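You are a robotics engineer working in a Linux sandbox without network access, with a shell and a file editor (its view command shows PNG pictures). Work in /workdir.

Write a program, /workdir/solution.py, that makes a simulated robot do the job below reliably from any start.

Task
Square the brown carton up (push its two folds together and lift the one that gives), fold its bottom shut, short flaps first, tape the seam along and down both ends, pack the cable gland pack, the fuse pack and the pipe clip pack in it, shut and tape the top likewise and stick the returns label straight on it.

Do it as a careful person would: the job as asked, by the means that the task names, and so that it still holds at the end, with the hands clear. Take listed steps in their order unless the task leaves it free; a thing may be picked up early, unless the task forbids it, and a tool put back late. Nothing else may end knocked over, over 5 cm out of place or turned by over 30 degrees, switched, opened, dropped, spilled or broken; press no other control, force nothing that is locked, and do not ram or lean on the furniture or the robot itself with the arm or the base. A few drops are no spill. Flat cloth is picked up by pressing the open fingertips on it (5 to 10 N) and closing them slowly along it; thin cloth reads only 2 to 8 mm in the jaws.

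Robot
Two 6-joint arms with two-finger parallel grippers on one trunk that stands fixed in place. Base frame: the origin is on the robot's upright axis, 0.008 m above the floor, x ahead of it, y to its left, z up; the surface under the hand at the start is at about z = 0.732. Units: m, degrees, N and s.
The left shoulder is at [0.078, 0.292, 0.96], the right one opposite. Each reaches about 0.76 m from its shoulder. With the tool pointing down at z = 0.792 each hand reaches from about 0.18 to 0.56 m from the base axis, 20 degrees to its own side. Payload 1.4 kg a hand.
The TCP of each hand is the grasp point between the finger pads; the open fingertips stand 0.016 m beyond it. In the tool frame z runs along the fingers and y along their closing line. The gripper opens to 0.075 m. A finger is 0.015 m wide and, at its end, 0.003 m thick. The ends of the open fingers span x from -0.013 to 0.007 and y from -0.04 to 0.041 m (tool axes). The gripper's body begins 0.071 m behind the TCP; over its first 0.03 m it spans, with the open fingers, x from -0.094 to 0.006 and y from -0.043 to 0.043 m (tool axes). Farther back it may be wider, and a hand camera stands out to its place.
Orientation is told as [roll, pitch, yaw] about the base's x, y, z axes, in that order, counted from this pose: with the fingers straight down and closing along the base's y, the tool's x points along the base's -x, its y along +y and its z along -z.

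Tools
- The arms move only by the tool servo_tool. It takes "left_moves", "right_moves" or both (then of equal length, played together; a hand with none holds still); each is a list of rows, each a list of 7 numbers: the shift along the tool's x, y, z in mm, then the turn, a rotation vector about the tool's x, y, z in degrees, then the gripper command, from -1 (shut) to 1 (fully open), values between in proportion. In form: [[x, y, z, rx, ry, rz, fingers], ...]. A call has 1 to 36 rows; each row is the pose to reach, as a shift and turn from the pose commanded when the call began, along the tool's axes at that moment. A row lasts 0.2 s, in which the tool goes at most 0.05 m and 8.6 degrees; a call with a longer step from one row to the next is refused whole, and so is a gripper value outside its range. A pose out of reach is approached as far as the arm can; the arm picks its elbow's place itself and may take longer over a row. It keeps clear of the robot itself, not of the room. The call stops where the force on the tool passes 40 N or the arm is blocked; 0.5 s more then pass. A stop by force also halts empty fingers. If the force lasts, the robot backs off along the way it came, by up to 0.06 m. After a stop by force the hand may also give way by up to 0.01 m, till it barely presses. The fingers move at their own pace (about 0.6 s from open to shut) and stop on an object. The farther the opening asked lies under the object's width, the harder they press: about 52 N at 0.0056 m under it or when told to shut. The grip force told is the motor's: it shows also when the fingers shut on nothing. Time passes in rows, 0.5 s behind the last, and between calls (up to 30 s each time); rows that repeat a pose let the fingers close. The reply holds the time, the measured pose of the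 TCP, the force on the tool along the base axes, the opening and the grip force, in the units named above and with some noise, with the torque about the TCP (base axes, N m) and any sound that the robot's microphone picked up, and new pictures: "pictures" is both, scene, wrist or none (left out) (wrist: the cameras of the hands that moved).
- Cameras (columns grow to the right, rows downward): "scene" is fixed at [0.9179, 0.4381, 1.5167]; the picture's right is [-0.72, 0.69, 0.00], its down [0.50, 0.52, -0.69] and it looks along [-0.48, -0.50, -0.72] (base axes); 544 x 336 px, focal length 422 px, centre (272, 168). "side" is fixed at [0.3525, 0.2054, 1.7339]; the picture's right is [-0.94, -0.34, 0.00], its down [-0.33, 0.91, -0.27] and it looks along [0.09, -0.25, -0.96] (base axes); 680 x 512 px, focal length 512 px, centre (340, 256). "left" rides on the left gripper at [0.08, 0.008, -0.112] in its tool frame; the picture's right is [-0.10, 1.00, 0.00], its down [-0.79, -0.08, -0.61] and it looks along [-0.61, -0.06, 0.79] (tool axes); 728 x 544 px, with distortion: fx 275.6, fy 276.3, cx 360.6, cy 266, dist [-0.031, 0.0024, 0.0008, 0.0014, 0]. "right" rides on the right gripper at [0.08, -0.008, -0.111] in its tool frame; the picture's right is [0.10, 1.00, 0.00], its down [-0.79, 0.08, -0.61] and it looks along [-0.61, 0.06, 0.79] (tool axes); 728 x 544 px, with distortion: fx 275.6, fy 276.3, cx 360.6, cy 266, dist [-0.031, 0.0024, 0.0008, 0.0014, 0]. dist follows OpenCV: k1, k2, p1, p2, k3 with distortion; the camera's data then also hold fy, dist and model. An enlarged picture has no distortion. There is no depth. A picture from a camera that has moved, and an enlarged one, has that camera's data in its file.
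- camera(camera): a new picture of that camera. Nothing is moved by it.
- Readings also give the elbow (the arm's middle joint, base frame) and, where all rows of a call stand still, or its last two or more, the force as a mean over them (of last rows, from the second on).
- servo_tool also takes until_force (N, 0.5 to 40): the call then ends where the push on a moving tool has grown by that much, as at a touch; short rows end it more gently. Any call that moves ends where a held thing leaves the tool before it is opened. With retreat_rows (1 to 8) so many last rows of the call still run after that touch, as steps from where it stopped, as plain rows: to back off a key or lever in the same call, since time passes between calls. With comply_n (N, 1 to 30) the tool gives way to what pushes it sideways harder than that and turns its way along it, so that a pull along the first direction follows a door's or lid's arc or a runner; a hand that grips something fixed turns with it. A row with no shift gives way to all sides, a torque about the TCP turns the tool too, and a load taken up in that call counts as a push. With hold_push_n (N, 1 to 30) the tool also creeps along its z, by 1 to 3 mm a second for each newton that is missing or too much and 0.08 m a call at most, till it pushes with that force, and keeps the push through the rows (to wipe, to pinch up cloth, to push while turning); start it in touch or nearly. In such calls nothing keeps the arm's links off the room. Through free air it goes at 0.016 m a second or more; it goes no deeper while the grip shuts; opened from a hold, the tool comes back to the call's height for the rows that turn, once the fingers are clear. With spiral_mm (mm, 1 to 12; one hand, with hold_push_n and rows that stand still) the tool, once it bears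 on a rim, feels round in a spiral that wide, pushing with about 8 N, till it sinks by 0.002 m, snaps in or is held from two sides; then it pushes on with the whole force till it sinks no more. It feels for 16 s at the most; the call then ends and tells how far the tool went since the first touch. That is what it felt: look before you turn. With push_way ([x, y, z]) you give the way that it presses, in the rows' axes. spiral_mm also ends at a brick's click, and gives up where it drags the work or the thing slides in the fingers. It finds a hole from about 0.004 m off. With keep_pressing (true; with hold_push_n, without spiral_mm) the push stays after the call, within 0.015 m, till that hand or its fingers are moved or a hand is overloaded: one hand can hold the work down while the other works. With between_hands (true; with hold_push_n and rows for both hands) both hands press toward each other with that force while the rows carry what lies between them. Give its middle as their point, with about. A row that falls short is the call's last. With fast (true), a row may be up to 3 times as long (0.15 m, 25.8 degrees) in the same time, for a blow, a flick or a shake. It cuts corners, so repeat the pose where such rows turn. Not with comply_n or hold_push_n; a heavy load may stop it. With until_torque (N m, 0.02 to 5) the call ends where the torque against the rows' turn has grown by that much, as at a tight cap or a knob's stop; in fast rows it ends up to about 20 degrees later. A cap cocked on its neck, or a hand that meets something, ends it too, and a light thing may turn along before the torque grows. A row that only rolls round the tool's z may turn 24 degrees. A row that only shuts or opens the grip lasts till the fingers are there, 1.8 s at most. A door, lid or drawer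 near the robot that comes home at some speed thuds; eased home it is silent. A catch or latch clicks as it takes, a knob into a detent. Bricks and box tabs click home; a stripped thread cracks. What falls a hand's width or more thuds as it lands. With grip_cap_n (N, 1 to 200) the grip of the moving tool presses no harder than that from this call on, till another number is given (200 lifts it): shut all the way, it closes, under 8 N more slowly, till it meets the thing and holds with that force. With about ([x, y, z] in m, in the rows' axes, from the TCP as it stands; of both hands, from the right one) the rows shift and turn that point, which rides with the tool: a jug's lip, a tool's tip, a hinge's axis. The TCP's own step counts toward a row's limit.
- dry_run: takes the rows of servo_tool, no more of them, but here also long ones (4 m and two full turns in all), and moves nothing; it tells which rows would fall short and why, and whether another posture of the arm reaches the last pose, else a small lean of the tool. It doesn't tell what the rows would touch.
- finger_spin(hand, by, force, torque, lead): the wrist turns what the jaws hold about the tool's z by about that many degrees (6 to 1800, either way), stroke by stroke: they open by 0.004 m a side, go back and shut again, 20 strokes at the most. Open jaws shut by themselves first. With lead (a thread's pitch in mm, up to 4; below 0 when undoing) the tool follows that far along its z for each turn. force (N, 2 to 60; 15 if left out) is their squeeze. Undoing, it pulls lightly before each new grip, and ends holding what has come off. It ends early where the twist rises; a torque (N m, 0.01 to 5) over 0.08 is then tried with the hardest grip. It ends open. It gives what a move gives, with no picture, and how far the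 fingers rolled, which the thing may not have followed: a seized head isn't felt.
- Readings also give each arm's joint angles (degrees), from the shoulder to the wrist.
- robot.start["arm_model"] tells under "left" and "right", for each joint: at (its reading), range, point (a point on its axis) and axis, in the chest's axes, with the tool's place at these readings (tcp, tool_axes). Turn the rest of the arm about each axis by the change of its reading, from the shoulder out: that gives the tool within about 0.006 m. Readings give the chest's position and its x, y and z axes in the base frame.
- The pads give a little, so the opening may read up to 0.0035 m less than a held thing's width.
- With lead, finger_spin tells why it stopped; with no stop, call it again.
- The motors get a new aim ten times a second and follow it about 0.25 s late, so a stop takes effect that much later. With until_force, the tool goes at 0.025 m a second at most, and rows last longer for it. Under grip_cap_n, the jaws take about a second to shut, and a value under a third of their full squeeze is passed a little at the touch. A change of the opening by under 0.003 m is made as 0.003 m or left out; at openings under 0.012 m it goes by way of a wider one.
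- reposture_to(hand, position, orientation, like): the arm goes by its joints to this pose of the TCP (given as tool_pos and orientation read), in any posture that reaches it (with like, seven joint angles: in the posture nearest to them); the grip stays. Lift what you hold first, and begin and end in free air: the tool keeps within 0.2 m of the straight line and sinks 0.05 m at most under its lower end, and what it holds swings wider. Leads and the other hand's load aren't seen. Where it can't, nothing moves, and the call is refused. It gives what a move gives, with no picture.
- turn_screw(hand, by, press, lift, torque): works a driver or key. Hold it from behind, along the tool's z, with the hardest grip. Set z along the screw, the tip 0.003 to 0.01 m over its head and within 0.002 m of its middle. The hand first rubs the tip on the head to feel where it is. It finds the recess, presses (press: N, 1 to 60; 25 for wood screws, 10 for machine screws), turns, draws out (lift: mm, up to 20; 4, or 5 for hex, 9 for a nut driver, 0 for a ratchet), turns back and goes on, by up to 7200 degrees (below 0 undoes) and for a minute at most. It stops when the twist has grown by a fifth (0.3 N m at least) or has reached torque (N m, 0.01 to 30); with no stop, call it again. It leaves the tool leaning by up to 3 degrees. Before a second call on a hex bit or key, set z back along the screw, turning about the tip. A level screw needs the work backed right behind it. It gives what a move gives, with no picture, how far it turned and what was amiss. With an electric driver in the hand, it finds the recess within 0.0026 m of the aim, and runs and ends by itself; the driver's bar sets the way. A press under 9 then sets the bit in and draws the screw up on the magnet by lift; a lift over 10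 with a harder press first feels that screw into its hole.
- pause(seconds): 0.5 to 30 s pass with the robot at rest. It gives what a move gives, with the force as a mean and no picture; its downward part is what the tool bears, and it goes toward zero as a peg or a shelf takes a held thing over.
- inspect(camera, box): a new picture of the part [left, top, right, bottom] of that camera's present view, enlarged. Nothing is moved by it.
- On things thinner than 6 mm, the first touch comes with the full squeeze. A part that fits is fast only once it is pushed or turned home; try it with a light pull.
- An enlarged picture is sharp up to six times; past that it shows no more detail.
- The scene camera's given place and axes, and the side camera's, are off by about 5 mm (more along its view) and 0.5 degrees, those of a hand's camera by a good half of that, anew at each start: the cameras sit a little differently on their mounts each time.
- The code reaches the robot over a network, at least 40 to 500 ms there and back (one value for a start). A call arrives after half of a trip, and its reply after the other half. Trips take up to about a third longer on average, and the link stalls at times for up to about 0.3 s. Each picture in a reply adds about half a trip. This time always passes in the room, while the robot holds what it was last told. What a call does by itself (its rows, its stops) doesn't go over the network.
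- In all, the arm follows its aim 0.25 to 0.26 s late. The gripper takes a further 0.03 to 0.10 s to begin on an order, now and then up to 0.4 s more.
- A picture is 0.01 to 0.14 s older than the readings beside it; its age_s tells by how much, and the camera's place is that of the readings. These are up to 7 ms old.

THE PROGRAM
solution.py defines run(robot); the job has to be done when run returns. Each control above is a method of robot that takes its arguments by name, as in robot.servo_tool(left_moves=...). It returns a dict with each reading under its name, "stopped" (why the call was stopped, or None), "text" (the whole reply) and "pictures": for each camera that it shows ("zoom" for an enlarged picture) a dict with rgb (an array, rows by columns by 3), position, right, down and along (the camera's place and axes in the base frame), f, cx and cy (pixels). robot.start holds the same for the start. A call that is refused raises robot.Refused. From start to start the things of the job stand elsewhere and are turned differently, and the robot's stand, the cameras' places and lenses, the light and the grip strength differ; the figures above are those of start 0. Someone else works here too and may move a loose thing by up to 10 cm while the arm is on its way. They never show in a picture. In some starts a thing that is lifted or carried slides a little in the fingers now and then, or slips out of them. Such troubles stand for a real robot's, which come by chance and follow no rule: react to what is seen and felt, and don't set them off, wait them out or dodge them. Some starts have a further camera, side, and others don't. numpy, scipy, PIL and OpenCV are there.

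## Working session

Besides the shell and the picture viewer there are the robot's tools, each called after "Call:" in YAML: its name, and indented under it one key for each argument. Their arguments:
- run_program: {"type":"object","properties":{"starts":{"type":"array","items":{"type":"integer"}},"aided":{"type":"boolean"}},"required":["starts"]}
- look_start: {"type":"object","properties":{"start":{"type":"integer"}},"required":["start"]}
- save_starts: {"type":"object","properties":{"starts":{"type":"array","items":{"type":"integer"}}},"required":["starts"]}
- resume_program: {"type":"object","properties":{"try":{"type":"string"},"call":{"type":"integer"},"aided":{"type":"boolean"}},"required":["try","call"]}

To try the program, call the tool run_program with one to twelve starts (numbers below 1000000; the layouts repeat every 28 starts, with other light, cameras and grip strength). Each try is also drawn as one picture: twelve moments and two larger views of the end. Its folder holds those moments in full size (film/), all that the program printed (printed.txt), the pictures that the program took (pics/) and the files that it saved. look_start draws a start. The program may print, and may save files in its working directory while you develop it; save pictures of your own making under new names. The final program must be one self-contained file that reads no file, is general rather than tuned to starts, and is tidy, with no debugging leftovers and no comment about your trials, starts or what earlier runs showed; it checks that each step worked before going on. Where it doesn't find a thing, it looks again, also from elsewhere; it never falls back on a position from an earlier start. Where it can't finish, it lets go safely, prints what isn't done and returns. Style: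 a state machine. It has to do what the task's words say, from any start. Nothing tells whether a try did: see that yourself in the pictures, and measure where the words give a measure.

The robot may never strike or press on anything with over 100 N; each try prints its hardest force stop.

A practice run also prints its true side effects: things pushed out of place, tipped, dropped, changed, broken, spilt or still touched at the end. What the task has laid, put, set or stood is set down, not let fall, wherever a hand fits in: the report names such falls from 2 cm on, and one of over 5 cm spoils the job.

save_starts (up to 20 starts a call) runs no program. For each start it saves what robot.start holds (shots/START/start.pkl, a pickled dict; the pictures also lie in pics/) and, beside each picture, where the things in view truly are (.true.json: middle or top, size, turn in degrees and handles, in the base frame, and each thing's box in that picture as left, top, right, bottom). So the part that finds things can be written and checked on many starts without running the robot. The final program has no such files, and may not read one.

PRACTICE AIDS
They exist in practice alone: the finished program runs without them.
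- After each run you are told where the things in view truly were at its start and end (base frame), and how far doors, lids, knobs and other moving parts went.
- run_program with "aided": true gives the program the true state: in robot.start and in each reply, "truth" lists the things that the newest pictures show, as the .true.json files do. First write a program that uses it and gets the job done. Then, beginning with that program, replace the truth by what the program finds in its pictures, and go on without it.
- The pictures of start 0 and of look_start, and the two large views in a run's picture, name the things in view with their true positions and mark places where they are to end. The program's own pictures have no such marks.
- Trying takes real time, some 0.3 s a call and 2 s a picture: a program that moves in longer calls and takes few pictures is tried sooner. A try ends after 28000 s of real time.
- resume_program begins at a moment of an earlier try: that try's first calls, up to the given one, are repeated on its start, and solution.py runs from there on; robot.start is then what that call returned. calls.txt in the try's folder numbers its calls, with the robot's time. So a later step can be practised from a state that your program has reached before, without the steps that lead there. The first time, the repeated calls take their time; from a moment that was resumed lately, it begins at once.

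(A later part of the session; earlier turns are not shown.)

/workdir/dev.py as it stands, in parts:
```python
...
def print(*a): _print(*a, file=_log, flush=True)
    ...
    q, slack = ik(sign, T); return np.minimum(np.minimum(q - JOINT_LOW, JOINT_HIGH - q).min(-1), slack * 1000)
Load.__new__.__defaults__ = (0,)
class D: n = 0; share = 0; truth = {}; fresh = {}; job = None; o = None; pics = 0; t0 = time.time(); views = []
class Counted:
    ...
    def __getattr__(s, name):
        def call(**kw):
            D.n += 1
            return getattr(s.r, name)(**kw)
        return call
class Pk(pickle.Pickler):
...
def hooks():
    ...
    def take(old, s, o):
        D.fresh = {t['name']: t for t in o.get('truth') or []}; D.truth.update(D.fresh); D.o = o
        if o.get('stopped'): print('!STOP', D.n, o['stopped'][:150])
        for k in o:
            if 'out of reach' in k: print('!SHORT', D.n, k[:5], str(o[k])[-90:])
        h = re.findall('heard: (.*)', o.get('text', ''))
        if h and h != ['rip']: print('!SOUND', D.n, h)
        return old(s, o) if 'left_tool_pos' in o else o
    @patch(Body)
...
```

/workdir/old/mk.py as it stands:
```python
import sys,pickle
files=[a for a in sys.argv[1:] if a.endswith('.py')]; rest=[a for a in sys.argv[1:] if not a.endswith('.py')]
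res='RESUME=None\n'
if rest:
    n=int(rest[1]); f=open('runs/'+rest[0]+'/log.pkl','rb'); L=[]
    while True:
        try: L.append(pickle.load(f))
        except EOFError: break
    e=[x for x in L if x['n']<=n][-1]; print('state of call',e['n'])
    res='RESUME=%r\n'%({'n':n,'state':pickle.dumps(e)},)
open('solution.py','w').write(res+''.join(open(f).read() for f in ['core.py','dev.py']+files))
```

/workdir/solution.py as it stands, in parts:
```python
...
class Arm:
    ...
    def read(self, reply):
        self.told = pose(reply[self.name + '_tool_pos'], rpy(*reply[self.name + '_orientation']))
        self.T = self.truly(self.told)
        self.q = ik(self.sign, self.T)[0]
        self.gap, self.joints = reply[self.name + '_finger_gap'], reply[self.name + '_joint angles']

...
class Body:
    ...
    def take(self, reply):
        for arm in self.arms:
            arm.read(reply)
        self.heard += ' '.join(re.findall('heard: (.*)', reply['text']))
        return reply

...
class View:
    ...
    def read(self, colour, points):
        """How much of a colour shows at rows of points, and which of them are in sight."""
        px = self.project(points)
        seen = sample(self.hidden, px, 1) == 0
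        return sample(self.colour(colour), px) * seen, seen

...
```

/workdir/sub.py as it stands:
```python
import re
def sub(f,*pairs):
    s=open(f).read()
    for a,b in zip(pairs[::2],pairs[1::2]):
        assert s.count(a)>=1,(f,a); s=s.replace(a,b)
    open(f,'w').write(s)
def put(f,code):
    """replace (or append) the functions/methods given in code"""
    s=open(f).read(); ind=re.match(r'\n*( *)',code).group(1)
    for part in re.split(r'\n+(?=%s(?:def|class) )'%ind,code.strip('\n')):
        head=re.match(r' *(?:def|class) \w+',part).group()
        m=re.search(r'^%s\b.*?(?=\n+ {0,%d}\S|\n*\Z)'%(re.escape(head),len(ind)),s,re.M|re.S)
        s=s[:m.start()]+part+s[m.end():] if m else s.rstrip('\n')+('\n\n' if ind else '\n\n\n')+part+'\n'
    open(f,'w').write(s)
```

Call:
run_program:
  starts: [400,401,402,403,404,405,406,407]
  aided: false

```text
start 400: the program ran to its end; ended at 11 s after 18 calls; force stops 0; side effects: none; picture: runs/145_start400/film.png
truly, at the start (base frame, m): brown carton middle [0.317, -0.051, 0.745], turned -118.0 degrees; cable gland pack middle [0.399, 0.15, 0.763], turned -132.0 degrees; brown carton inside top [0.278, -0.031, 0.822], turned -118.0 degrees; fuse pack middle [0.568, 0.184, 0.753], turned 9.0 degrees; pipe clip pack middle [0.551, 0.062, 0.762], turned -115.0 degrees; returns label middle [0.646, -0.006, 0.818], turned -126.0 degrees; brown carton back wall middle [0.248, -0.184, 0.754], turned to 178.0 degrees (shut 90.0, open 0.0); brown carton left wall middle [0.333, -0.02, 0.751], turned to 2.0 degrees (shut 90.0, open 0.0); brown carton front top flap middle [0.396, -0.093, 0.745], turned to 0.0 degrees (shut 90.0, open 0.0); brown carton back top flap middle [0.326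, -0.225, 0.754], turned to 0.0 degrees (shut 90.0, open 0.0); brown carton left top flap middle [0.409, -0.06, 0.751], turned to 0.0 degrees (shut 90.0, open 0.0); brown carton front bottom flap middle [0.238, -0.01, 0.745], turned to 0.0 degrees (shut 90.0, open 0.0); brown carton back bottom flap middle [0.169, -0.143, 0.754], turned to 0.0 degrees (shut 90.0, open 0.0); brown carton left bottom flap middle [0.258, 0.019, 0.751], turned to 0.0 degrees (shut 90.0, open 0.0); leaflet middle [0.613, -0.363, 0.876], turned -116.0 degrees; label feeder middle [0.667, -0.022, 0.781], turned -126.0 degrees
truly, at the end (base frame, m): brown carton middle [0.317, -0.051, 0.745], turned -118.0 degrees; cable gland pack middle [0.399, 0.15, 0.763], turned -132.0 degrees; brown carton inside top [0.278, -0.031, 0.822], turned -118.0 degrees; fuse pack middle [0.568, 0.184, 0.753], turned 9.0 degrees; pipe clip pack middle [0.551, 0.062, 0.762], turned -115.0 degrees; returns label middle [0.646, -0.006, 0.818], turned -126.0 degrees; brown carton back top flap middle [0.326, -0.225, 0.754], turned to 0.0 degrees (shut 90.0, open 0.0); brown carton back wall middle [0.248, -0.184, 0.754], turned to 178.0 degrees (shut 90.0, open 0.0); brown carton back bottom flap middle [0.169, -0.143, 0.754], turned to 0.0 degrees (shut 90.0, open 0.0); brown carton front top flap middle [0.396, -0.093, 0.745], turned to 0.0 degrees (shut 90.0, open 0.0); brown carton left top flap middle [0.409, -0.06, 0.751], turned to 0.0 degrees (shut 90.0, open 0.0); brown carton left wall middle [0.333, -0.02, 0.751], turned to 2.0 degrees (shut 90.0, open 0.0); brown carton left bottom flap middle [0.258, 0.019, 0.751], turned to 0.0 degrees (shut 90.0, open 0.0); brown carton front bottom flap middle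 [0.238, -0.01, 0.745], turned to 0.0 degrees (shut 90.0, open 0.0); leaflet middle [0.613, -0.363, 0.876], turned -116.0 degrees; blue tape gun middle [0.2, -0.581, 0.772], turned -39.0 degrees
truly, parts that move: brown carton back wall turns from 90 (shut) to 0 (open) degrees: 178 at the start, 178 to 178 on the way, 178 at the end; brown carton left wall turns from 90 (shut) to 0 (open) degrees: 2 at the start, 2 to 2 on the way, 2 at the end; brown carton front top flap turns from 90 (shut) to 0 (open) degrees: 0 at the start, 0 to 0 on the way, 0 at the end; brown carton back top flap turns from 90 (shut) to 0 (open) degrees: 0 at the start, 0 to 0 on the way, 0 at the end; brown carton left top flap turns from 90 (shut) to 0 (open) degrees: 0 at the start, 0 to 0 on the way, 0 at the end; brown carton front bottom flap turns from 90 (shut) to 0 (open) degrees: 0 at the start, 0 to 0 on the way, 0 at the end; brown carton back bottom flap turns from 90 (shut) to 0 (open) degrees: 0 at the start, 0 to 0 on the way, 0 at the end; brown carton left bottom flap turns from 90 (shut) to 0 (open) degrees: 0 at the start, 0 to 0 on the way, 0 at the end
survey: 'left_tool_pos'
survey: 'left_tool_pos'
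survey: 'left_tool_pos'
survey: 'left_tool_pos'
survey: 'left_tool_pos'
survey: 'left_tool_pos'
Not done: square the carton, fold the bottom, tape the bottom, pack the cable gland pack, pack the fuse pack, pack the pipe clip pack, fold the top, tape the top, put the tape gun back, stick the label on straight.

start 401: the program ran to its end; ended at 18 s after 18 calls; force stops 0; side effects: none; picture: runs/145_start401/film.png
truly, at the start (base frame, m): brown carton middle [0.472, 0.092, 0.738], turned -62.0 degrees; cable gland pack middle [0.348, 0.263, 0.756], turned 104.0 degrees; brown carton inside top [0.433, 0.071, 0.815], turned -62.0 degrees; fuse pack middle [0.453, 0.469, 0.746], turned -151.0 degrees; pipe clip pack middle [0.34, 0.417, 0.755], turned 29.0 degrees; returns label middle [0.636, 0.27, 0.811], turned -52.0 degrees; brown carton left bottom flap middle [0.381, 0.083, 0.745], turned to 0.0 degrees (shut 90.0, open 0.0); brown carton front bottom flap middle [0.394, 0.05, 0.738], turned to 0.0 degrees (shut 90.0, open 0.0); brown carton back bottom flap middle [0.466, -0.082, 0.747], turned to 0.0 degrees (shut 90.0, open 0.0); brown carton left wall middle [0.455, 0.123, 0.745], turned to 2.0 degrees (shut 90.0, open 0.0); brown carton right bottom flap middle [0.486, -0.111, 0.741], turned to -0.0 degrees (shut 90.0, open 0.0); brown carton back wall middle [0.544, -0.039, 0.747], turned to 178.0 degrees (shut 90.0, open 0.0); brown carton right wall middle [0.561, -0.07, 0.741], turned to 2.0 degrees (shut 90.0, open 0.0); brown carton left top flap middle [0.53, 0.164, 0.745], turned to 0.0 degrees (shut 90.0, open 0.0); brown carton front top flap middle [0.55, 0.135, 0.738], turned to 0.0 degrees (shut 90.0, open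 0.0); brown carton back top flap middle [0.622, 0.003, 0.747], turned to 0.0 degrees (shut 90.0, open 0.0)
truly, at the end (base frame, m): brown carton middle [0.472, 0.092, 0.738], turned -62.0 degrees; cable gland pack middle [0.348, 0.263, 0.756], turned 104.0 degrees; brown carton inside top [0.433, 0.071, 0.815], turned -62.0 degrees; fuse pack middle [0.453, 0.469, 0.746], turned -151.0 degrees; pipe clip pack middle [0.34, 0.417, 0.755], turned 29.0 degrees; returns label middle [0.636, 0.27, 0.811], turned -52.0 degrees; brown carton left bottom flap middle [0.381, 0.083, 0.745], turned to 0.0 degrees (shut 90.0, open 0.0); brown carton left wall middle [0.455, 0.123, 0.745], turned to 2.0 degrees (shut 90.0, open 0.0); brown carton front bottom flap middle [0.394, 0.05, 0.738], turned to 0.0 degrees (shut 90.0, open 0.0); brown carton back bottom flap middle [0.466, -0.082, 0.747], turned to 0.0 degrees (shut 90.0, open 0.0); brown carton right bottom flap middle [0.486, -0.111, 0.741], turned to -0.0 degrees (shut 90.0, open 0.0); brown carton left top flap middle [0.53, 0.164, 0.745], turned to 0.0 degrees (shut 90.0, open 0.0); brown carton front top flap middle [0.55, 0.135, 0.738], turned to 0.0 degrees (shut 90.0, open 0.0); brown carton right wall middle [0.561, -0.07, 0.741], turned to 2.0 degrees (shut 90.0, open 0.0); brown carton back wall middle [0.544, -0.039, 0.747], turned to 178.0 degrees (shut 90.0, open 0.0); label feeder middle [0.657, 0.286, 0.774], turned -52.0 degrees
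truly, parts that move: brown carton left bottom flap turns from 90 (shut) to 0 (open) degrees: 0 at the start, 0 to 0 on the way, 0 at the end; brown carton front bottom flap turns from 90 (shut) to 0 (open) degrees: 0 at the start, 0 to 0 on the way, 0 at the end; brown carton back bottom flap turns from 90 (shut) to 0 (open) degrees: 0 at the start, 0 to 0 on the way, 0 at the end; brown carton left wall turns from 90 (shut) to 0 (open) degrees: 2 at the start, 2 to 2 on the way, 2 at the end; brown carton right bottom flap turns from 90 (shut) to 0 (open) degrees: -0 at the start, -0 to -0 on the way, -0 at the end; brown carton back wall turns from 90 (shut) to 0 (open) degrees: 178 at the start, 178 to 178 on the way, 178 at the end; brown carton right wall turns from 90 (shut) to 0 (open) degrees: 2 at the start, 2 to 2 on the way, 2 at the end; brown carton left top flap turns from 90 (shut) to 0 (open) degrees: 0 at the start, 0 to 0 on the way, 0 at the end
survey: 'left_tool_pos'
survey: 'left_tool_pos'
survey: 'left_tool_pos'
survey: 'left_tool_pos'
survey: 'left_tool_pos'
survey: 'left_tool_pos'
Not done: square the carton, fold the bottom, tape the bottom, pack the cable gland pack, pack the fuse pack, pack the pipe clip pack, fold the top, tape the top, put the tape gun back, stick the label on straight.

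start 402: the program ran to its end; ended at 16 s after 18 calls; force stops 0; side effects: none; picture: runs/145_start402/film.png
truly, at the start (base frame, m): brown carton middle [0.444, -0.12, 0.736], turned -86.0 degrees; cable gland pack middle [0.333, 0.091, 0.755], turned 113.0 degrees; brown carton inside top [0.4, -0.123, 0.813], turned -86.0 degrees; fuse pack middle [0.453, 0.118, 0.745], turned 115.0 degrees; pipe clip pack middle [0.399, 0.318, 0.754], turned 142.0 degrees; returns label middle [0.566, 0.1, 0.81], turned -72.0 degrees; brown carton back bottom flap middle [0.366, -0.275, 0.745], turned to 0.0 degrees (shut 90.0, open 0.0); brown carton front bottom flap middle [0.355, -0.126, 0.736], turned to 0.0 degrees (shut 90.0, open 0.0); brown carton left bottom flap middle [0.357, -0.09, 0.743], turned to 0.0 degrees (shut 90.0, open 0.0); brown carton right bottom flap middle [0.372, -0.31, 0.739], turned to -0.0 degrees (shut 90.0, open 0.0); brown carton back wall middle [0.454, -0.269, 0.745], turned to 178.0 degrees (shut 90.0, open 0.0); brown carton left wall middle [0.442, -0.085, 0.743], turned to 2.0 degrees (shut 90.0, open 0.0); brown carton right wall middle [0.457, -0.304, 0.739], turned to 2.0 degrees (shut 90.0, open 0.0); brown carton back top flap middle [0.543, -0.263, 0.745], turned to 0.0 degrees (shut 90.0, open 0.0); brown carton front top flap middle [0.533, -0.114, 0.736], turned to 0.0 degrees (shut 90.0, open 0.0); brown carton left top flap middle [0.526, -0.079, 0.743], turned to 0.0 degrees (shut 90.0, open 0.0)
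truly, at the end (base frame, m): brown carton middle [0.444, -0.12, 0.736], turned -86.0 degrees; cable gland pack middle [0.333, 0.091, 0.755], turned 113.0 degrees; brown carton inside top [0.4, -0.123, 0.813], turned -86.0 degrees; fuse pack middle [0.453, 0.118, 0.745], turned 115.0 degrees; pipe clip pack middle [0.399, 0.318, 0.754], turned 142.0 degrees; returns label middle [0.566, 0.1, 0.81], turned -72.0 degrees; brown carton back bottom flap middle [0.366, -0.275, 0.745], turned to 0.0 degrees (shut 90.0, open 0.0); brown carton right bottom flap middle [0.372, -0.31, 0.739], turned to -0.0 degrees (shut 90.0, open 0.0); brown carton back wall middle [0.454, -0.269, 0.745], turned to 178.0 degrees (shut 90.0, open 0.0); brown carton front bottom flap middle [0.355, -0.126, 0.736], turned to 0.0 degrees (shut 90.0, open 0.0); brown carton right wall middle [0.457, -0.304, 0.739], turned to 2.0 degrees (shut 90.0, open 0.0); brown carton left bottom flap middle [0.357, -0.09, 0.743], turned to 0.0 degrees (shut 90.0, open 0.0); brown carton left wall middle [0.442, -0.085, 0.743], turned to 2.0 degrees (shut 90.0, open 0.0); brown carton back top flap middle [0.543, -0.263, 0.745], turned to 0.0 degrees (shut 90.0, open 0.0); brown carton right top flap middle [0.541, -0.299, 0.739], turned to -0.0 degrees (shut 90.0, open 0.0); brown carton front top flap middle [0.533, -0.114, 0.736], turned to 0.0 degrees (shut 90.0, open 0.0)
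truly, parts that move: brown carton back bottom flap turns from 90 (shut) to 0 (open) degrees: 0 at the start, 0 to 0 on the way, 0 at the end; brown carton front bottom flap turns from 90 (shut) to 0 (open) degrees: 0 at the start, 0 to 0 on the way, 0 at the end; brown carton left bottom flap turns from 90 (shut) to 0 (open) degrees: 0 at the start, 0 to 0 on the way, 0 at the end; brown carton right bottom flap turns from 90 (shut) to 0 (open) degrees: -0 at the start, -0 to -0 on the way, -0 at the end; brown carton back wall turns from 90 (shut) to 0 (open) degrees: 178 at the start, 178 to 178 on the way, 178 at the end; brown carton left wall turns from 90 (shut) to 0 (open) degrees: 2 at the start, 2 to 2 on the way, 2 at the end; brown carton right wall turns from 90 (shut) to 0 (open) degrees: 2 at the start, 2 to 2 on the way, 2 at the end; brown carton back top flap turns from 90 (shut) to 0 (open) degrees: 0 at the start, 0 to 0 on the way, 0 at the end
survey: 'left_tool_pos'
survey: 'left_tool_pos'
survey: 'left_tool_pos'
survey: 'left_tool_pos'
survey: 'left_tool_pos'
survey: 'left_tool_pos'
Not done: square the carton, fold the bottom, tape the bottom, pack the cable gland pack, pack the fuse pack, pack the pipe clip pack, fold the top, tape the top, put the tape gun back, stick the label on straight.

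start 403: the program ran to its end; ended at 14 s after 18 calls; force stops 0; side effects: none; picture: runs/145_start403/film.png
truly, at the start (base frame, m): brown carton middle [0.489, -0.015, 0.751], turned -92.0 degrees; cable gland pack middle [0.418, 0.203, 0.77], turned 3.0 degrees; brown carton inside top [0.444, -0.014, 0.828], turned -92.0 degrees; fuse pack middle [0.545, 0.378, 0.76], turned -25.0 degrees; pipe clip pack middle [0.405, 0.321, 0.769], turned 40.0 degrees; returns label middle [0.631, 0.227, 0.825], turned -91.0 degrees; brown carton front bottom flap middle [0.4, -0.012, 0.751], turned to 0.0 degrees (shut 90.0, open 0.0); brown carton back bottom flap middle [0.395, -0.162, 0.76], turned to 0.0 degrees (shut 90.0, open 0.0); brown carton left bottom flap middle [0.405, 0.022, 0.758], turned to 0.0 degrees (shut 90.0, open 0.0); brown carton right bottom flap middle [0.398, -0.198, 0.754], turned to -0.0 degrees (shut 90.0, open 0.0); brown carton left wall middle [0.49, 0.02, 0.758], turned to 2.0 degrees (shut 90.0, open 0.0); brown carton back wall middle [0.484, -0.165, 0.76], turned to 178.0 degrees (shut 90.0, open 0.0); brown carton right wall middle [0.483, -0.2, 0.754], turned to 2.0 degrees (shut 90.0, open 0.0); brown carton left top flap middle [0.575, 0.017, 0.758], turned to 0.0 degrees (shut 90.0, open 0.0); brown carton front top flap middle [0.578, -0.018, 0.751], turned to 0.0 degrees (shut 90.0, open 0.0); brown carton back top flap middle [0.573, -0.168, 0.76], turned to 0.0 degrees (shut 90.0, open 0.0)
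truly, at the end (base frame, m): brown carton middle [0.489, -0.015, 0.751], turned -92.0 degrees; cable gland pack middle [0.418, 0.203, 0.77], turned 3.0 degrees; brown carton inside top [0.444, -0.014, 0.828], turned -92.0 degrees; fuse pack middle [0.545, 0.378, 0.76], turned -25.0 degrees; pipe clip pack middle [0.405, 0.321, 0.769], turned 40.0 degrees; returns label middle [0.631, 0.227, 0.825], turned -91.0 degrees; brown carton right bottom flap middle [0.398, -0.198, 0.754], turned to -0.0 degrees (shut 90.0, open 0.0); brown carton back bottom flap middle [0.395, -0.162, 0.76], turned to 0.0 degrees (shut 90.0, open 0.0); brown carton right wall middle [0.483, -0.2, 0.754], turned to 2.0 degrees (shut 90.0, open 0.0); brown carton back wall middle [0.484, -0.165, 0.76], turned to 178.0 degrees (shut 90.0, open 0.0); blue tape gun middle [0.475, -0.437, 0.779], turned 6.0 degrees; brown carton left bottom flap middle [0.405, 0.022, 0.758], turned to 0.0 degrees (shut 90.0, open 0.0); brown carton front bottom flap middle [0.4, -0.012, 0.751], turned to 0.0 degrees (shut 90.0, open 0.0); brown carton right top flap middle [0.568, -0.203, 0.754], turned to -0.0 degrees (shut 90.0, open 0.0); brown carton back top flap middle [0.573, -0.168, 0.76], turned to 0.0 degrees (shut 90.0, open 0.0); brown carton left wall middle [0.49, 0.02, 0.758], turned to 2.0 degrees (shut 90.0, open 0.0)
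truly, parts that move: brown carton front bottom flap turns from 90 (shut) to 0 (open) degrees: 0 at the start, 0 to 0 on the way, 0 at the end; brown carton back bottom flap turns from 90 (shut) to 0 (open) degrees: 0 at the start, 0 to 0 on the way, 0 at the end; brown carton left bottom flap turns from 90 (shut) to 0 (open) degrees: 0 at the start, 0 to 0 on the way, 0 at the end; brown carton right bottom flap turns from 90 (shut) to 0 (open) degrees: -0 at the start, -0 to -0 on the way, -0 at the end; brown carton left wall turns from 90 (shut) to 0 (open) degrees: 2 at the start, 2 to 2 on the way, 2 at the end; brown carton back wall turns from 90 (shut) to 0 (open) degrees: 178 at the start, 178 to 178 on the way, 178 at the end; brown carton right wall turns from 90 (shut) to 0 (open) degrees: 2 at the start, 2 to 2 on the way, 2 at the end; brown carton left top flap turns from 90 (shut) to 0 (open) degrees: 0 at the start, 0 to 0 on the way, 0 at the end
survey: 'left_tool_pos'
survey: 'left_tool_pos'
survey: 'left_tool_pos'
survey: 'left_tool_pos'
survey: 'left_tool_pos'
survey: 'left_tool_pos'
Not done: square the carton, fold the bottom, tape the bottom, pack the cable gland pack, pack the fuse pack, pack the pipe clip pack, fold the top, tape the top, put the tape gun back, stick the label on straight.

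start 404: the program ran to its end; ended at 15 s after 18 calls; force stops 0; side effects: none; picture: runs/145_start404/film.png
truly, at the start (base frame, m): brown carton middle [0.357, -0.014, 0.739], turned -67.0 degrees; cable gland pack middle [0.298, 0.248, 0.757], turned 95.0 degrees; brown carton inside top [0.316, -0.031, 0.815], turned -67.0 degrees; fuse pack middle [0.416, 0.208, 0.747], turned -52.0 degrees; pipe clip pack middle [0.425, 0.462, 0.756], turned -160.0 degrees; returns label middle [0.526, 0.287, 0.812], turned -100.0 degrees; brown carton left bottom flap middle [0.265, -0.015, 0.745], turned to 0.0 degrees (shut 90.0, open 0.0); brown carton front bottom flap middle [0.275, -0.049, 0.739], turned to 0.0 degrees (shut 90.0, open 0.0); brown carton left wall middle [0.343, 0.018, 0.745], turned to 2.0 degrees (shut 90.0, open 0.0); brown carton back bottom flap middle [0.333, -0.187, 0.748], turned to 0.0 degrees (shut 90.0, open 0.0); brown carton left top flap middle [0.422, 0.051, 0.745], turned to 0.0 degrees (shut 90.0, open 0.0); brown carton front top flap middle [0.439, 0.02, 0.739], turned to 0.0 degrees (shut 90.0, open 0.0); brown carton back wall middle [0.415, -0.153, 0.748], turned to 178.0 degrees (shut 90.0, open 0.0); brown carton back top flap middle [0.497, -0.118, 0.748], turned to 0.0 degrees (shut 90.0, open 0.0); label feeder middle [0.552, 0.283, 0.774], turned -100.0 degrees
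truly, at the end (base frame, m): brown carton middle [0.357, -0.014, 0.739], turned -67.0 degrees; cable gland pack middle [0.298, 0.248, 0.757], turned 95.0 degrees; brown carton inside top [0.316, -0.031, 0.815], turned -67.0 degrees; fuse pack middle [0.416, 0.208, 0.747], turned -52.0 degrees; pipe clip pack middle [0.425, 0.462, 0.756], turned -160.0 degrees; returns label middle [0.526, 0.287, 0.812], turned -100.0 degrees; brown carton back bottom flap middle [0.333, -0.187, 0.748], turned to 0.0 degrees (shut 90.0, open 0.0); brown carton back wall middle [0.415, -0.153, 0.748], turned to 178.0 degrees (shut 90.0, open 0.0); brown carton front bottom flap middle [0.275, -0.049, 0.739], turned to 0.0 degrees (shut 90.0, open 0.0); label feeder middle [0.552, 0.283, 0.774], turned -100.0 degrees; brown carton back top flap middle [0.497, -0.118, 0.748], turned to 0.0 degrees (shut 90.0, open 0.0); brown carton left top flap middle [0.422, 0.051, 0.745], turned to 0.0 degrees (shut 90.0, open 0.0); brown carton left bottom flap middle [0.265, -0.015, 0.745], turned to 0.0 degrees (shut 90.0, open 0.0); brown carton left wall middle [0.343, 0.018, 0.745], turned to 2.0 degrees (shut 90.0, open 0.0); brown carton front top flap middle [0.439, 0.02, 0.739], turned to 0.0 degrees (shut 90.0, open 0.0); blue tape gun middle [0.585, -0.407, 0.766], turned 21.0 degrees
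truly, parts that move: brown carton left bottom flap turns from 90 (shut) to 0 (open) degrees: 0 at the start, 0 to 0 on the way, 0 at the end; brown carton front bottom flap turns from 90 (shut) to 0 (open) degrees: 0 at the start, 0 to 0 on the way, 0 at the end; brown carton left wall turns from 90 (shut) to 0 (open) degrees: 2 at the start, 2 to 2 on the way, 2 at the end; brown carton back bottom flap turns from 90 (shut) to 0 (open) degrees: 0 at the start, 0 to 0 on the way, 0 at the end; brown carton left top flap turns from 90 (shut) to 0 (open) degrees: 0 at the start, 0 to 0 on the way, 0 at the end; brown carton front top flap turns from 90 (shut) to 0 (open) degrees: 0 at the start, 0 to 0 on the way, 0 at the end; brown carton back wall turns from 90 (shut) to 0 (open) degrees: 178 at the start, 178 to 178 on the way, 178 at the end; brown carton back top flap turns from 90 (shut) to 0 (open) degrees: 0 at the start, 0 to 0 on the way, 0 at the end
survey: 'left_tool_pos'
survey: 'left_tool_pos'
survey: 'left_tool_pos'
survey: 'left_tool_pos'
survey: 'left_tool_pos'
survey: 'left_tool_pos'
Not done: square the carton, fold the bottom, tape the bottom, pack the cable gland pack, pack the fuse pack, pack the pipe clip pack, fold the top, tape the top, put the tape gun back, stick the label on straight.

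start 405: the program ran to its end; ended at 14 s after 18 calls; force stops 0; side effects: none; picture: runs/145_start405/film.png
truly, at the start (base frame, m): brown carton middle [0.366, -0.193, 0.751], turned -106.0 degrees; cable gland pack middle [0.456, 0.07, 0.77], turned 46.0 degrees; brown carton inside top [0.323, -0.181, 0.828], turned -106.0 degrees; fuse pack middle [0.506, -0.051, 0.76], turned 169.0 degrees; pipe clip pack middle [0.605, 0.044, 0.769], turned -140.0 degrees; returns label middle [0.661, -0.105, 0.825], turned -123.0 degrees; brown carton back wall middle [0.325, -0.337, 0.76], turned to 178.0 degrees (shut 90.0, open 0.0); brown carton left wall middle [0.376, -0.159, 0.758], turned to 2.0 degrees (shut 90.0, open 0.0); brown carton front bottom flap middle [0.281, -0.168, 0.751], turned to 0.0 degrees (shut 90.0, open 0.0); brown carton left bottom flap middle [0.294, -0.136, 0.758], turned to 0.0 degrees (shut 90.0, open 0.0); brown carton back bottom flap middle [0.239, -0.312, 0.76], turned to 0.0 degrees (shut 90.0, open 0.0); brown carton front top flap middle [0.452, -0.217, 0.751], turned to 0.0 degrees (shut 90.0, open 0.0); brown carton left top flap middle [0.457, -0.183, 0.758], turned to 0.0 degrees (shut 90.0, open 0.0); brown carton back top flap middle [0.41, -0.362, 0.76], turned to 0.0 degrees (shut 90.0, open 0.0); leaflet middle [0.645, -0.486, 0.882], turned -119.0 degrees; blue tape gun middle [0.178, -0.554, 0.779], turned -40.0 degrees
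truly, at the end (base frame, m): brown carton middle [0.366, -0.193, 0.751], turned -106.0 degrees; cable gland pack middle [0.456, 0.07, 0.77], turned 46.0 degrees; brown carton inside top [0.323, -0.181, 0.828], turned -106.0 degrees; fuse pack middle [0.506, -0.051, 0.76], turned 169.0 degrees; pipe clip pack middle [0.605, 0.044, 0.769], turned -140.0 degrees; returns label middle [0.661, -0.105, 0.825], turned -123.0 degrees; brown carton back bottom flap middle [0.239, -0.312, 0.76], turned to 0.0 degrees (shut 90.0, open 0.0); brown carton back wall middle [0.325, -0.337, 0.76], turned to 178.0 degrees (shut 90.0, open 0.0); brown carton front bottom flap middle [0.281, -0.168, 0.751], turned to 0.0 degrees (shut 90.0, open 0.0); brown carton left bottom flap middle [0.294, -0.136, 0.758], turned to 0.0 degrees (shut 90.0, open 0.0); brown carton left wall middle [0.376, -0.159, 0.758], turned to 2.0 degrees (shut 90.0, open 0.0); brown carton back top flap middle [0.41, -0.362, 0.76], turned to 0.0 degrees (shut 90.0, open 0.0); brown carton front top flap middle [0.452, -0.217, 0.751], turned to 0.0 degrees (shut 90.0, open 0.0); brown carton left top flap middle [0.457, -0.183, 0.758], turned to 0.0 degrees (shut 90.0, open 0.0); blue tape gun middle [0.178, -0.554, 0.779], turned -40.0 degrees
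truly, parts that move: brown carton back wall turns from 90 (shut) to 0 (open) degrees: 178 at the start, 178 to 178 on the way, 178 at the end; brown carton left wall turns from 90 (shut) to 0 (open) degrees: 2 at the start, 2 to 2 on the way, 2 at the end; brown carton front bottom flap turns from 90 (shut) to 0 (open) degrees: 0 at the start, 0 to 0 on the way, 0 at the end; brown carton left bottom flap turns from 90 (shut) to 0 (open) degrees: 0 at the start, 0 to 0 on the way, 0 at the end; brown carton back bottom flap turns from 90 (shut) to 0 (open) degrees: 0 at the start, 0 to 0 on the way, 0 at the end; brown carton front top flap turns from 90 (shut) to 0 (open) degrees: 0 at the start, 0 to 0 on the way, 0 at the end; brown carton left top flap turns from 90 (shut) to 0 (open) degrees: 0 at the start, 0 to 0 on the way, 0 at the end; brown carton back top flap turns from 90 (shut) to 0 (open) degrees: 0 at the start, 0 to 0 on the way, 0 at the end
survey: 'left_tool_pos'
survey: 'left_tool_pos'
survey: 'left_tool_pos'
survey: 'left_tool_pos'
survey: 'left_tool_pos'
survey: 'left_tool_pos'
Not done: square the carton, fold the bottom, tape the bottom, pack the cable gland pack, pack the fuse pack, pack the pipe clip pack, fold the top, tape the top, put the tape gun back, stick the label on straight.

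start 406: the program ran to its end; ended at 14 s after 18 calls; force stops 0; side effects: none; picture: runs/145_start406/film.png
truly, at the start (base frame, m): brown carton middle [0.459, -0.199, 0.732], turned -82.0 degrees; cable gland pack middle [0.522, 0.021, 0.75], turned 158.0 degrees; brown carton inside top [0.415, -0.205, 0.809], turned -82.0 degrees; fuse pack middle [0.447, 0.171, 0.74], turned -37.0 degrees; pipe clip pack middle [0.401, 0.007, 0.749], turned -131.0 degrees; returns label middle [0.607, 0.17, 0.805], turned -98.0 degrees; brown carton left bottom flap middle [0.37, -0.175, 0.739], turned to 0.0 degrees (shut 90.0, open 0.0); brown carton front bottom flap middle [0.371, -0.21, 0.732], turned to 0.0 degrees (shut 90.0, open 0.0); brown carton left wall middle [0.454, -0.164, 0.739], turned to 2.0 degrees (shut 90.0, open 0.0); brown carton back bottom flap middle [0.39, -0.359, 0.741], turned to 0.0 degrees (shut 90.0, open 0.0); brown carton back wall middle [0.478, -0.347, 0.741], turned to 178.0 degrees (shut 90.0, open 0.0); brown carton left top flap middle [0.538, -0.153, 0.739], turned to 0.0 degrees (shut 90.0, open 0.0); brown carton front top flap middle [0.547, -0.187, 0.732], turned to 0.0 degrees (shut 90.0, open 0.0); brown carton back top flap middle [0.567, -0.336, 0.741], turned to 0.0 degrees (shut 90.0, open 0.0)
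truly, at the end (base frame, m): brown carton middle [0.459, -0.199, 0.732], turned -82.0 degrees; cable gland pack middle [0.522, 0.021, 0.75], turned 158.0 degrees; brown carton inside top [0.415, -0.205, 0.809], turned -82.0 degrees; fuse pack middle [0.447, 0.171, 0.74], turned -37.0 degrees; pipe clip pack middle [0.401, 0.007, 0.749], turned -131.0 degrees; returns label middle [0.607, 0.17, 0.805], turned -98.0 degrees; brown carton front bottom flap middle [0.371, -0.21, 0.732], turned to 0.0 degrees (shut 90.0, open 0.0); brown carton left bottom flap middle [0.37, -0.175, 0.739], turned to 0.0 degrees (shut 90.0, open 0.0); brown carton back bottom flap middle [0.39, -0.359, 0.741], turned to 0.0 degrees (shut 90.0, open 0.0); brown carton left wall middle [0.454, -0.164, 0.739], turned to 2.0 degrees (shut 90.0, open 0.0); brown carton back wall middle [0.478, -0.347, 0.741], turned to 178.0 degrees (shut 90.0, open 0.0); brown carton left top flap middle [0.538, -0.153, 0.739], turned to 0.0 degrees (shut 90.0, open 0.0); brown carton front top flap middle [0.547, -0.187, 0.732], turned to 0.0 degrees (shut 90.0, open 0.0); brown carton back top flap middle [0.567, -0.336, 0.741], turned to 0.0 degrees (shut 90.0, open 0.0); label feeder middle [0.632, 0.166, 0.768], turned -98.0 degrees
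truly, parts that move: brown carton left bottom flap turns from 90 (shut) to 0 (open) degrees: 0 at the start, 0 to 0 on the way, 0 at the end; brown carton front bottom flap turns from 90 (shut) to 0 (open) degrees: 0 at the start, 0 to 0 on the way, 0 at the end; brown carton left wall turns from 90 (shut) to 0 (open) degrees: 2 at the start, 2 to 2 on the way, 2 at the end; brown carton back bottom flap turns from 90 (shut) to 0 (open) degrees: 0 at the start, 0 to 0 on the way, 0 at the end; brown carton back wall turns from 90 (shut) to 0 (open) degrees: 178 at the start, 178 to 178 on the way, 178 at the end; brown carton left top flap turns from 90 (shut) to 0 (open) degrees: 0 at the start, 0 to 0 on the way, 0 at the end; brown carton front top flap turns from 90 (shut) to 0 (open) degrees: 0 at the start, 0 to 0 on the way, 0 at the end; brown carton back top flap turns from 90 (shut) to 0 (open) degrees: 0 at the start, 0 to 0 on the way, 0 at the end
survey: 'left_tool_pos'
survey: 'left_tool_pos'
survey: 'left_tool_pos'
survey: 'left_tool_pos'
survey: 'left_tool_pos'
survey: 'left_tool_pos'
Not done: square the carton, fold the bottom, tape the bottom, pack the cable gland pack, pack the fuse pack, pack the pipe clip pack, fold the top, tape the top, put the tape gun back, stick the label on straight.

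start 407: the program ran to its end; ended at 12 s after 18 calls; force stops 0; side effects: none; picture: runs/145_start407/film.png
truly, at the start (base frame, m): brown carton middle [0.357, -0.135, 0.748], turned -136.0 degrees; cable gland pack middle [0.362, 0.109, 0.766], turned 141.0 degrees; brown carton inside top [0.326, -0.103, 0.824], turned -136.0 degrees; fuse pack middle [0.441, 0.184, 0.756], turned -152.0 degrees; pipe clip pack middle [0.579, 0.113, 0.765], turned -135.0 degrees; returns label middle [0.625, 0.006, 0.821], turned -108.0 degrees; brown carton left wall middle [0.382, -0.111, 0.754], turned to 2.0 degrees (shut 90.0, open 0.0); brown carton left bottom flap middle [0.323, -0.05, 0.754], turned to 0.0 degrees (shut 90.0, open 0.0); brown carton front bottom flap middle [0.295, -0.072, 0.748], turned to 0.0 degrees (shut 90.0, open 0.0); brown carton back wall middle [0.249, -0.24, 0.757], turned to 178.0 degrees (shut 90.0, open 0.0); brown carton back bottom flap middle [0.187, -0.176, 0.757], turned to 0.0 degrees (shut 90.0, open 0.0); brown carton left top flap middle [0.441, -0.172, 0.754], turned to 0.0 degrees (shut 90.0, open 0.0); brown carton front top flap middle [0.418, -0.199, 0.748], turned to 0.0 degrees (shut 90.0, open 0.0); brown carton back top flap middle [0.311, -0.304, 0.757], turned to 0.0 degrees (shut 90.0, open 0.0); leaflet middle [0.569, -0.358, 0.878], turned -135.0 degrees; label feeder middle [0.649, -0.002, 0.783], turned -108.0 degrees
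truly, at the end (base frame, m): brown carton middle [0.357, -0.135, 0.748], turned -136.0 degrees; cable gland pack middle [0.362, 0.109, 0.766], turned 141.0 degrees; brown carton inside top [0.326, -0.103, 0.824], turned -136.0 degrees; fuse pack middle [0.441, 0.184, 0.756], turned -152.0 degrees; pipe clip pack middle [0.579, 0.113, 0.765], turned -135.0 degrees; returns label middle [0.625, 0.006, 0.821], turned -108.0 degrees; brown carton back top flap middle [0.311, -0.304, 0.757], turned to 0.0 degrees (shut 90.0, open 0.0); brown carton back wall middle [0.249, -0.24, 0.757], turned to 178.0 degrees (shut 90.0, open 0.0); brown carton back bottom flap middle [0.187, -0.176, 0.757], turned to 0.0 degrees (shut 90.0, open 0.0); brown carton front top flap middle [0.418, -0.199, 0.748], turned to 0.0 degrees (shut 90.0, open 0.0); brown carton left top flap middle [0.441, -0.172, 0.754], turned to 0.0 degrees (shut 90.0, open 0.0); brown carton left wall middle [0.382, -0.111, 0.754], turned to 2.0 degrees (shut 90.0, open 0.0); brown carton front bottom flap middle [0.295, -0.072, 0.748], turned to 0.0 degrees (shut 90.0, open 0.0); leaflet middle [0.569, -0.358, 0.878], turned -135.0 degrees; brown carton left bottom flap middle [0.323, -0.05, 0.754], turned to 0.0 degrees (shut 90.0, open 0.0); blue tape gun middle [0.092, -0.513, 0.775], turned -7.0 degrees
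truly, parts that move: brown carton left wall turns from 90 (shut) to 0 (open) degrees: 2 at the start, 2 to 2 on the way, 2 at the end; brown carton left bottom flap turns from 90 (shut) to 0 (open) degrees: 0 at the start, 0 to 0 on the way, 0 at the end; brown carton front bottom flap turns from 90 (shut) to 0 (open) degrees: 0 at the start, 0 to 0 on the way, 0 at the end; brown carton back wall turns from 90 (shut) to 0 (open) degrees: 178 at the start, 178 to 178 on the way, 178 at the end; brown carton back bottom flap turns from 90 (shut) to 0 (open) degrees: 0 at the start, 0 to 0 on the way, 0 at the end; brown carton left top flap turns from 90 (shut) to 0 (open) degrees: 0 at the start, 0 to 0 on the way, 0 at the end; brown carton front top flap turns from 90 (shut) to 0 (open) degrees: 0 at the start, 0 to 0 on the way, 0 at the end; brown carton back top flap turns from 90 (shut) to 0 (open) degrees: 0 at the start, 0 to 0 on the way, 0 at the end
survey: 'left_tool_pos'
survey: 'left_tool_pos'
survey: 'left_tool_pos'
survey: 'left_tool_pos'
survey: 'left_tool_pos'
survey: 'left_tool_pos'
Not done: square the carton, fold the bottom, tape the bottom, pack the cable gland pack, pack the fuse pack, pack the pipe clip pack, fold the top, tape the top, put the tape gun back, stick the label on straight.
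```

```bash
cd /workdir && grep -n "\.take(\|robot\.\|Load(\|Load =\|self.setbacks\|self.torn\|self.done\b" solution.py | cut -c1-190; sed -n '/^class Eyes/,/^class /p' solution.py | head -50
python3 - <<'E'
import symtable,builtins
s=open('solution.py').read(); top=symtable.symtable(s,'s','exec')
defined={x.get_name() for x in top.get_symbols() if x.is_assigned() or x.is_imported() or x.is_namespace()}|set(dir(builtins))
def walk(t):
    for x in t.get_symbols():
        if x.is_global() and x.is_referenced() and x.get_name() not in defined: print('UNDEFINED',t.get_name(),x.get_name())
    for c in t.get_children(): walk(c)
walk(top)
d=symtable.symtable(open('dev.py').read(),'d','exec')
print('shadowed by harness:',{x.get_name() for x in d.get_symbols() if x.is_assigned() or x.is_imported() or x.is_namespace()}&defined)
E
```

```text
371:        self.left, self.right = self.arms = Arm('left', robot.start), Arm('right', robot.start)
427:            reply = self.take(self.robot.servo_tool(**moves, **options))
482:        self.take(self.robot.pause(seconds=seconds))
488:        with suppress(self.robot.Refused):
489:            self.take(self.robot.reposture_to(hand=arm.name, position=T[:3, 3].tolist(), orientation=angles.tolist(), like=list(arm.joints)))
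867:        pictures = body.robot.start['pictures']
875:            picture = self.body.take(self.body.robot.camera(camera=camera))['pictures'][camera]
877:            picture = self.body.take(self.body.robot.inspect(camera=camera, box=box))['pictures']['zoom']
1041:Load = namedtuple('Load', 'weight middle contact balls width gap force slack')
1042:GUN = Load(4.3, [0, -0.01, 0.029], ROLLER,
1052:    return Load(1.0, radius * Z, radius * Z, np.array(balls), size[1], OPEN, 25, 0.012)
1743:        self.room, self.done, self.setbacks, self.torn = Room(), set(), Counter(), False
2043:        if self.setbacks['square']:
2065:        gap = (0.011, 0.007, 0.014)[self.setbacks['square'] % 3]
2107:            self.done.add('square the carton')
2274:        self.done.add('fold the ' + self.carton.upper_end())
2365:        self.torn |= 'snap' in heard
2392:        foot, self.torn = LEG[0] - 0.003, False
2412:        steady, force = plan_steady(body.arms, gun, B, self.room.around(), 0.008 * self.setbacks['finish_tape'])
2423:        if self.torn and self.setbacks['finish_tape'] < 2:
2425:        self.done.add('tape the ' + self.carton.upper_end())
2439:        self.done.add('put the tape gun back')
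2461:        pack = next((pack for pack in room.packs if 'pack the ' + pack.name not in self.done), None)
2515:            self.done.add('pack the ' + pack.name)
2516:        return 'pack the ' + pack.name in self.done
2529:        held = plan_label(arm, room, self.carton, 0.018 + 0.004 * self.setbacks['take_label'])
2592:            self.done.add('stick the label on straight')
2608:        entries, setbacks = Counter(), self.setbacks
2624:        left = [task for task in TASKS if task not in self.done]
class Eyes:
    """The cameras, with what is known about their colour cast and how they sit on their mounts."""

    def __init__(self, body):
        self.body = body
        pictures = body.robot.start['pictures']
        self.fixed = {name: dict(pictures[name], rgb=np.shape(pictures[name]['rgb']))
                      for name in ('scene', 'side') if name in pictures}
        self.tones = {name: () for name in pictures}
        self.mounts = {name: pose() for name in pictures}

    def view(self, camera, box=None):
        if box is None:
            picture = self.body.take(self.body.robot.camera(camera=camera))['pictures'][camera]
        else:
            picture = self.body.take(self.body.robot.inspect(camera=camera, box=box))['pictures']['zoom']
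        view = View(picture, *self.tones[camera])
        for arm in self.body.arms:
            if arm.name == camera:
                view.T = arm.T @ inv(arm.told) @ view.T
        view.T = view.T @ self.mounts[camera]
        for arm in self.body.arms:
            view.hide(arm.balls(arm.q))
        view.hide(SHELF)
        return view

    def close_up(self, camera, point, radius):
        """An enlarged view of a place from a fixed camera, or None if it lies outside its picture."""
        data = self.fixed[camera]
        way = np.subtract(point, data['position'])
        scale = data['f'] / (way @ data['along'])
        middle = np.array([data['cx'] + scale * (way @ data['right']), data['cy'] + scale * (way @ data['down'])])
        low, high = (np.clip(middle + s * scale * radius, 0, data['rgb'][1::-1]).astype(int) for s in (-1, 1))
        return self.view(camera, [*low.tolist(), *high.tolist()]) if (high - low > scale * radius).all() else None

    def close_ups(self, point, radius):
        return [view for view in (self.close_up(camera, point, radius) for camera in self.fixed) if view]


# ---------------------------------------------------------------- the things on the table

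def disc(radius, middle):
    return np.array([(radius * cos(a), radius * sin(a), 0) for a in range(0, 360, 18)]) + middle


class Thing:
shadowed by harness: {'print', 'run'}
```

```bash
cd /workdir && sed -n 1038,1053p solution.py; sed -n 1738,1748p solution.py; python3 - <<'E'
from sub import *
sub('see.py',"""        if box is None:
            picture = self.body.take(self.body.robot.camera(camera=camera))['pictures'][camera]
        else:
            picture = self.body.take(self.body.robot.inspect(camera=camera, box=box))['pictures']['zoom']
""","""        if box is None:
            picture = self.body.robot.camera(camera=camera)['pictures'][camera]
        else:
            picture = self.body.robot.inspect(camera=camera, box=box)['pictures']['zoom']
""")
E
head -8 runs/145_start400/calls.txt | cut -c1-200; cat drystub.py | head -40
```

```text
# What matters in carrying a thing: its weight and middle, its working point, balls that enclose it, its width
# between the jaws, how wide they open and how hard they grip for it, and how far it may lie off in them.
Load = namedtuple('Load', 'weight middle contact balls width gap force slack')
GUN = Load(4.3, [0, -0.01, 0.029], ROLLER,
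           np.array([(0.03 * cos(a), 0.009 + 0.03 * sin(a), 0.029, 0.031) for a in range(0, 360, 60)]
                    + [(0.07, -0.04, 0.029, 0.028), (0.092, -0.05, 0.015, 0.016), (0.092, -0.05, 0.043, 0.016)]
                    + [(x, -0.02, 0.029, 0.018) for x in (-0.08, -0.11, -0.14, -0.17)]), 0.022, 0.05, 200, 0.009)


def pack_load(size):
    radius = size[2] / 2
    balls = [(x, y, radius, radius) for x in np.linspace(-1, 1, 4) * (size[0] / 2 - 0.7 * radius)
             for y in np.array([-1, 1]) * (size[1] / 2 - 0.7 * radius)]
    return Load(1.0, radius * Z, radius * Z, np.array(balls), size[1], OPEN, 25, 0.012)


    def __init__(self, robot):
        self.body = Body(robot)
        self.left, self.right = self.body.arms
        self.eyes = Eyes(self.body)
        self.room, self.done, self.setbacks, self.torn = Room(), set(), Counter(), False
        self.carton = self.work = self.home = self.park = None

    def lookouts(self, arm, point, distances, obstacles, steep=0.55, most=400):
        """Poses from which an arm's camera looks down at a point."""
        R = ATTITUDES[(ATTITUDES @ GAZE)[:, 2] < -steep]
1 1.6 s servo_tool
2 3.0 s servo_tool
3 3.0 s camera
4 3.8 s servo_tool
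5 4.6 s servo_tool
6 4.7 s camera
7 5.5 s servo_tool
8 6.2 s servo_tool
@patch(Looking)
def put_aside(old,s,pack,c): OUT.append('aside'+pack.name[0]+'2'*bool(s.carton)); return old(s,pack,c)
@patch(Looking)
def slide(old,s,arms,*a): OUT.append('slide%d'%len(arms)); return old(s,arms,*a)

Labelling.shows_white=lambda *a:False; Thing.refine=lambda s,v,z,g,p=0:(1,place(g,z))
class _V:
    def read(s,c,p): return np.ones(p.shape[:-1]),np.ones(p.shape[:-1],bool)
Eyes.view=lambda *a,**k:_V()

@patch(Squaring)
def lift_by_flap(old,s):
    p=plan_stand(s.left,stand_path(s.carton,s.work),90,s.room.around()); OUT.append('st%d:%.1f'%(s.carton.lower==SHUT,p.cost)); return old(s)

if os.environ.get('J'):
    @patch(Squaring)
    def stand(old,s):
        if s.carton.B[2,2]>0.5:
            r=np.random.default_rng(int(1e4*s.room.flat.T[0,3])+len(OUT)); a=r.integers(8)*45; t=r.choice([-8,0,8]); d=float(os.environ['J'])
            s.carton.B=shifted(s.carton.B,d*rot(Z,a)@X)@pose(R=rot(Z,t)); OUT.clear(); OUT.append('(%s y%.0f)'%(fmt(s.carton.B[:2,3],1000),heading(s.carton.B[:,0])))
        return old(s)
```

```bash
cd /workdir && python3 - <<'E'
from sub import *
sub('dev.py',"Load.__new__.__defaults__ = (0,)\n","",
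"""            return getattr(s.r, name)(**kw)
""","""            o = getattr(s.r, name)(**kw)
            if name in ('camera', 'inspect'): D.fresh = {t['name']: t for t in o.get('truth') or []}; D.truth.update(D.fresh); D.o = o
            return o
""",
"return old(s, o) if 'left_tool_pos' in o else o","return old(s, o)")
E
python3 mk.py final && python3 -m py_compile solution.py && cp solution.py old/final_146.py
```

```text
(no output)
```

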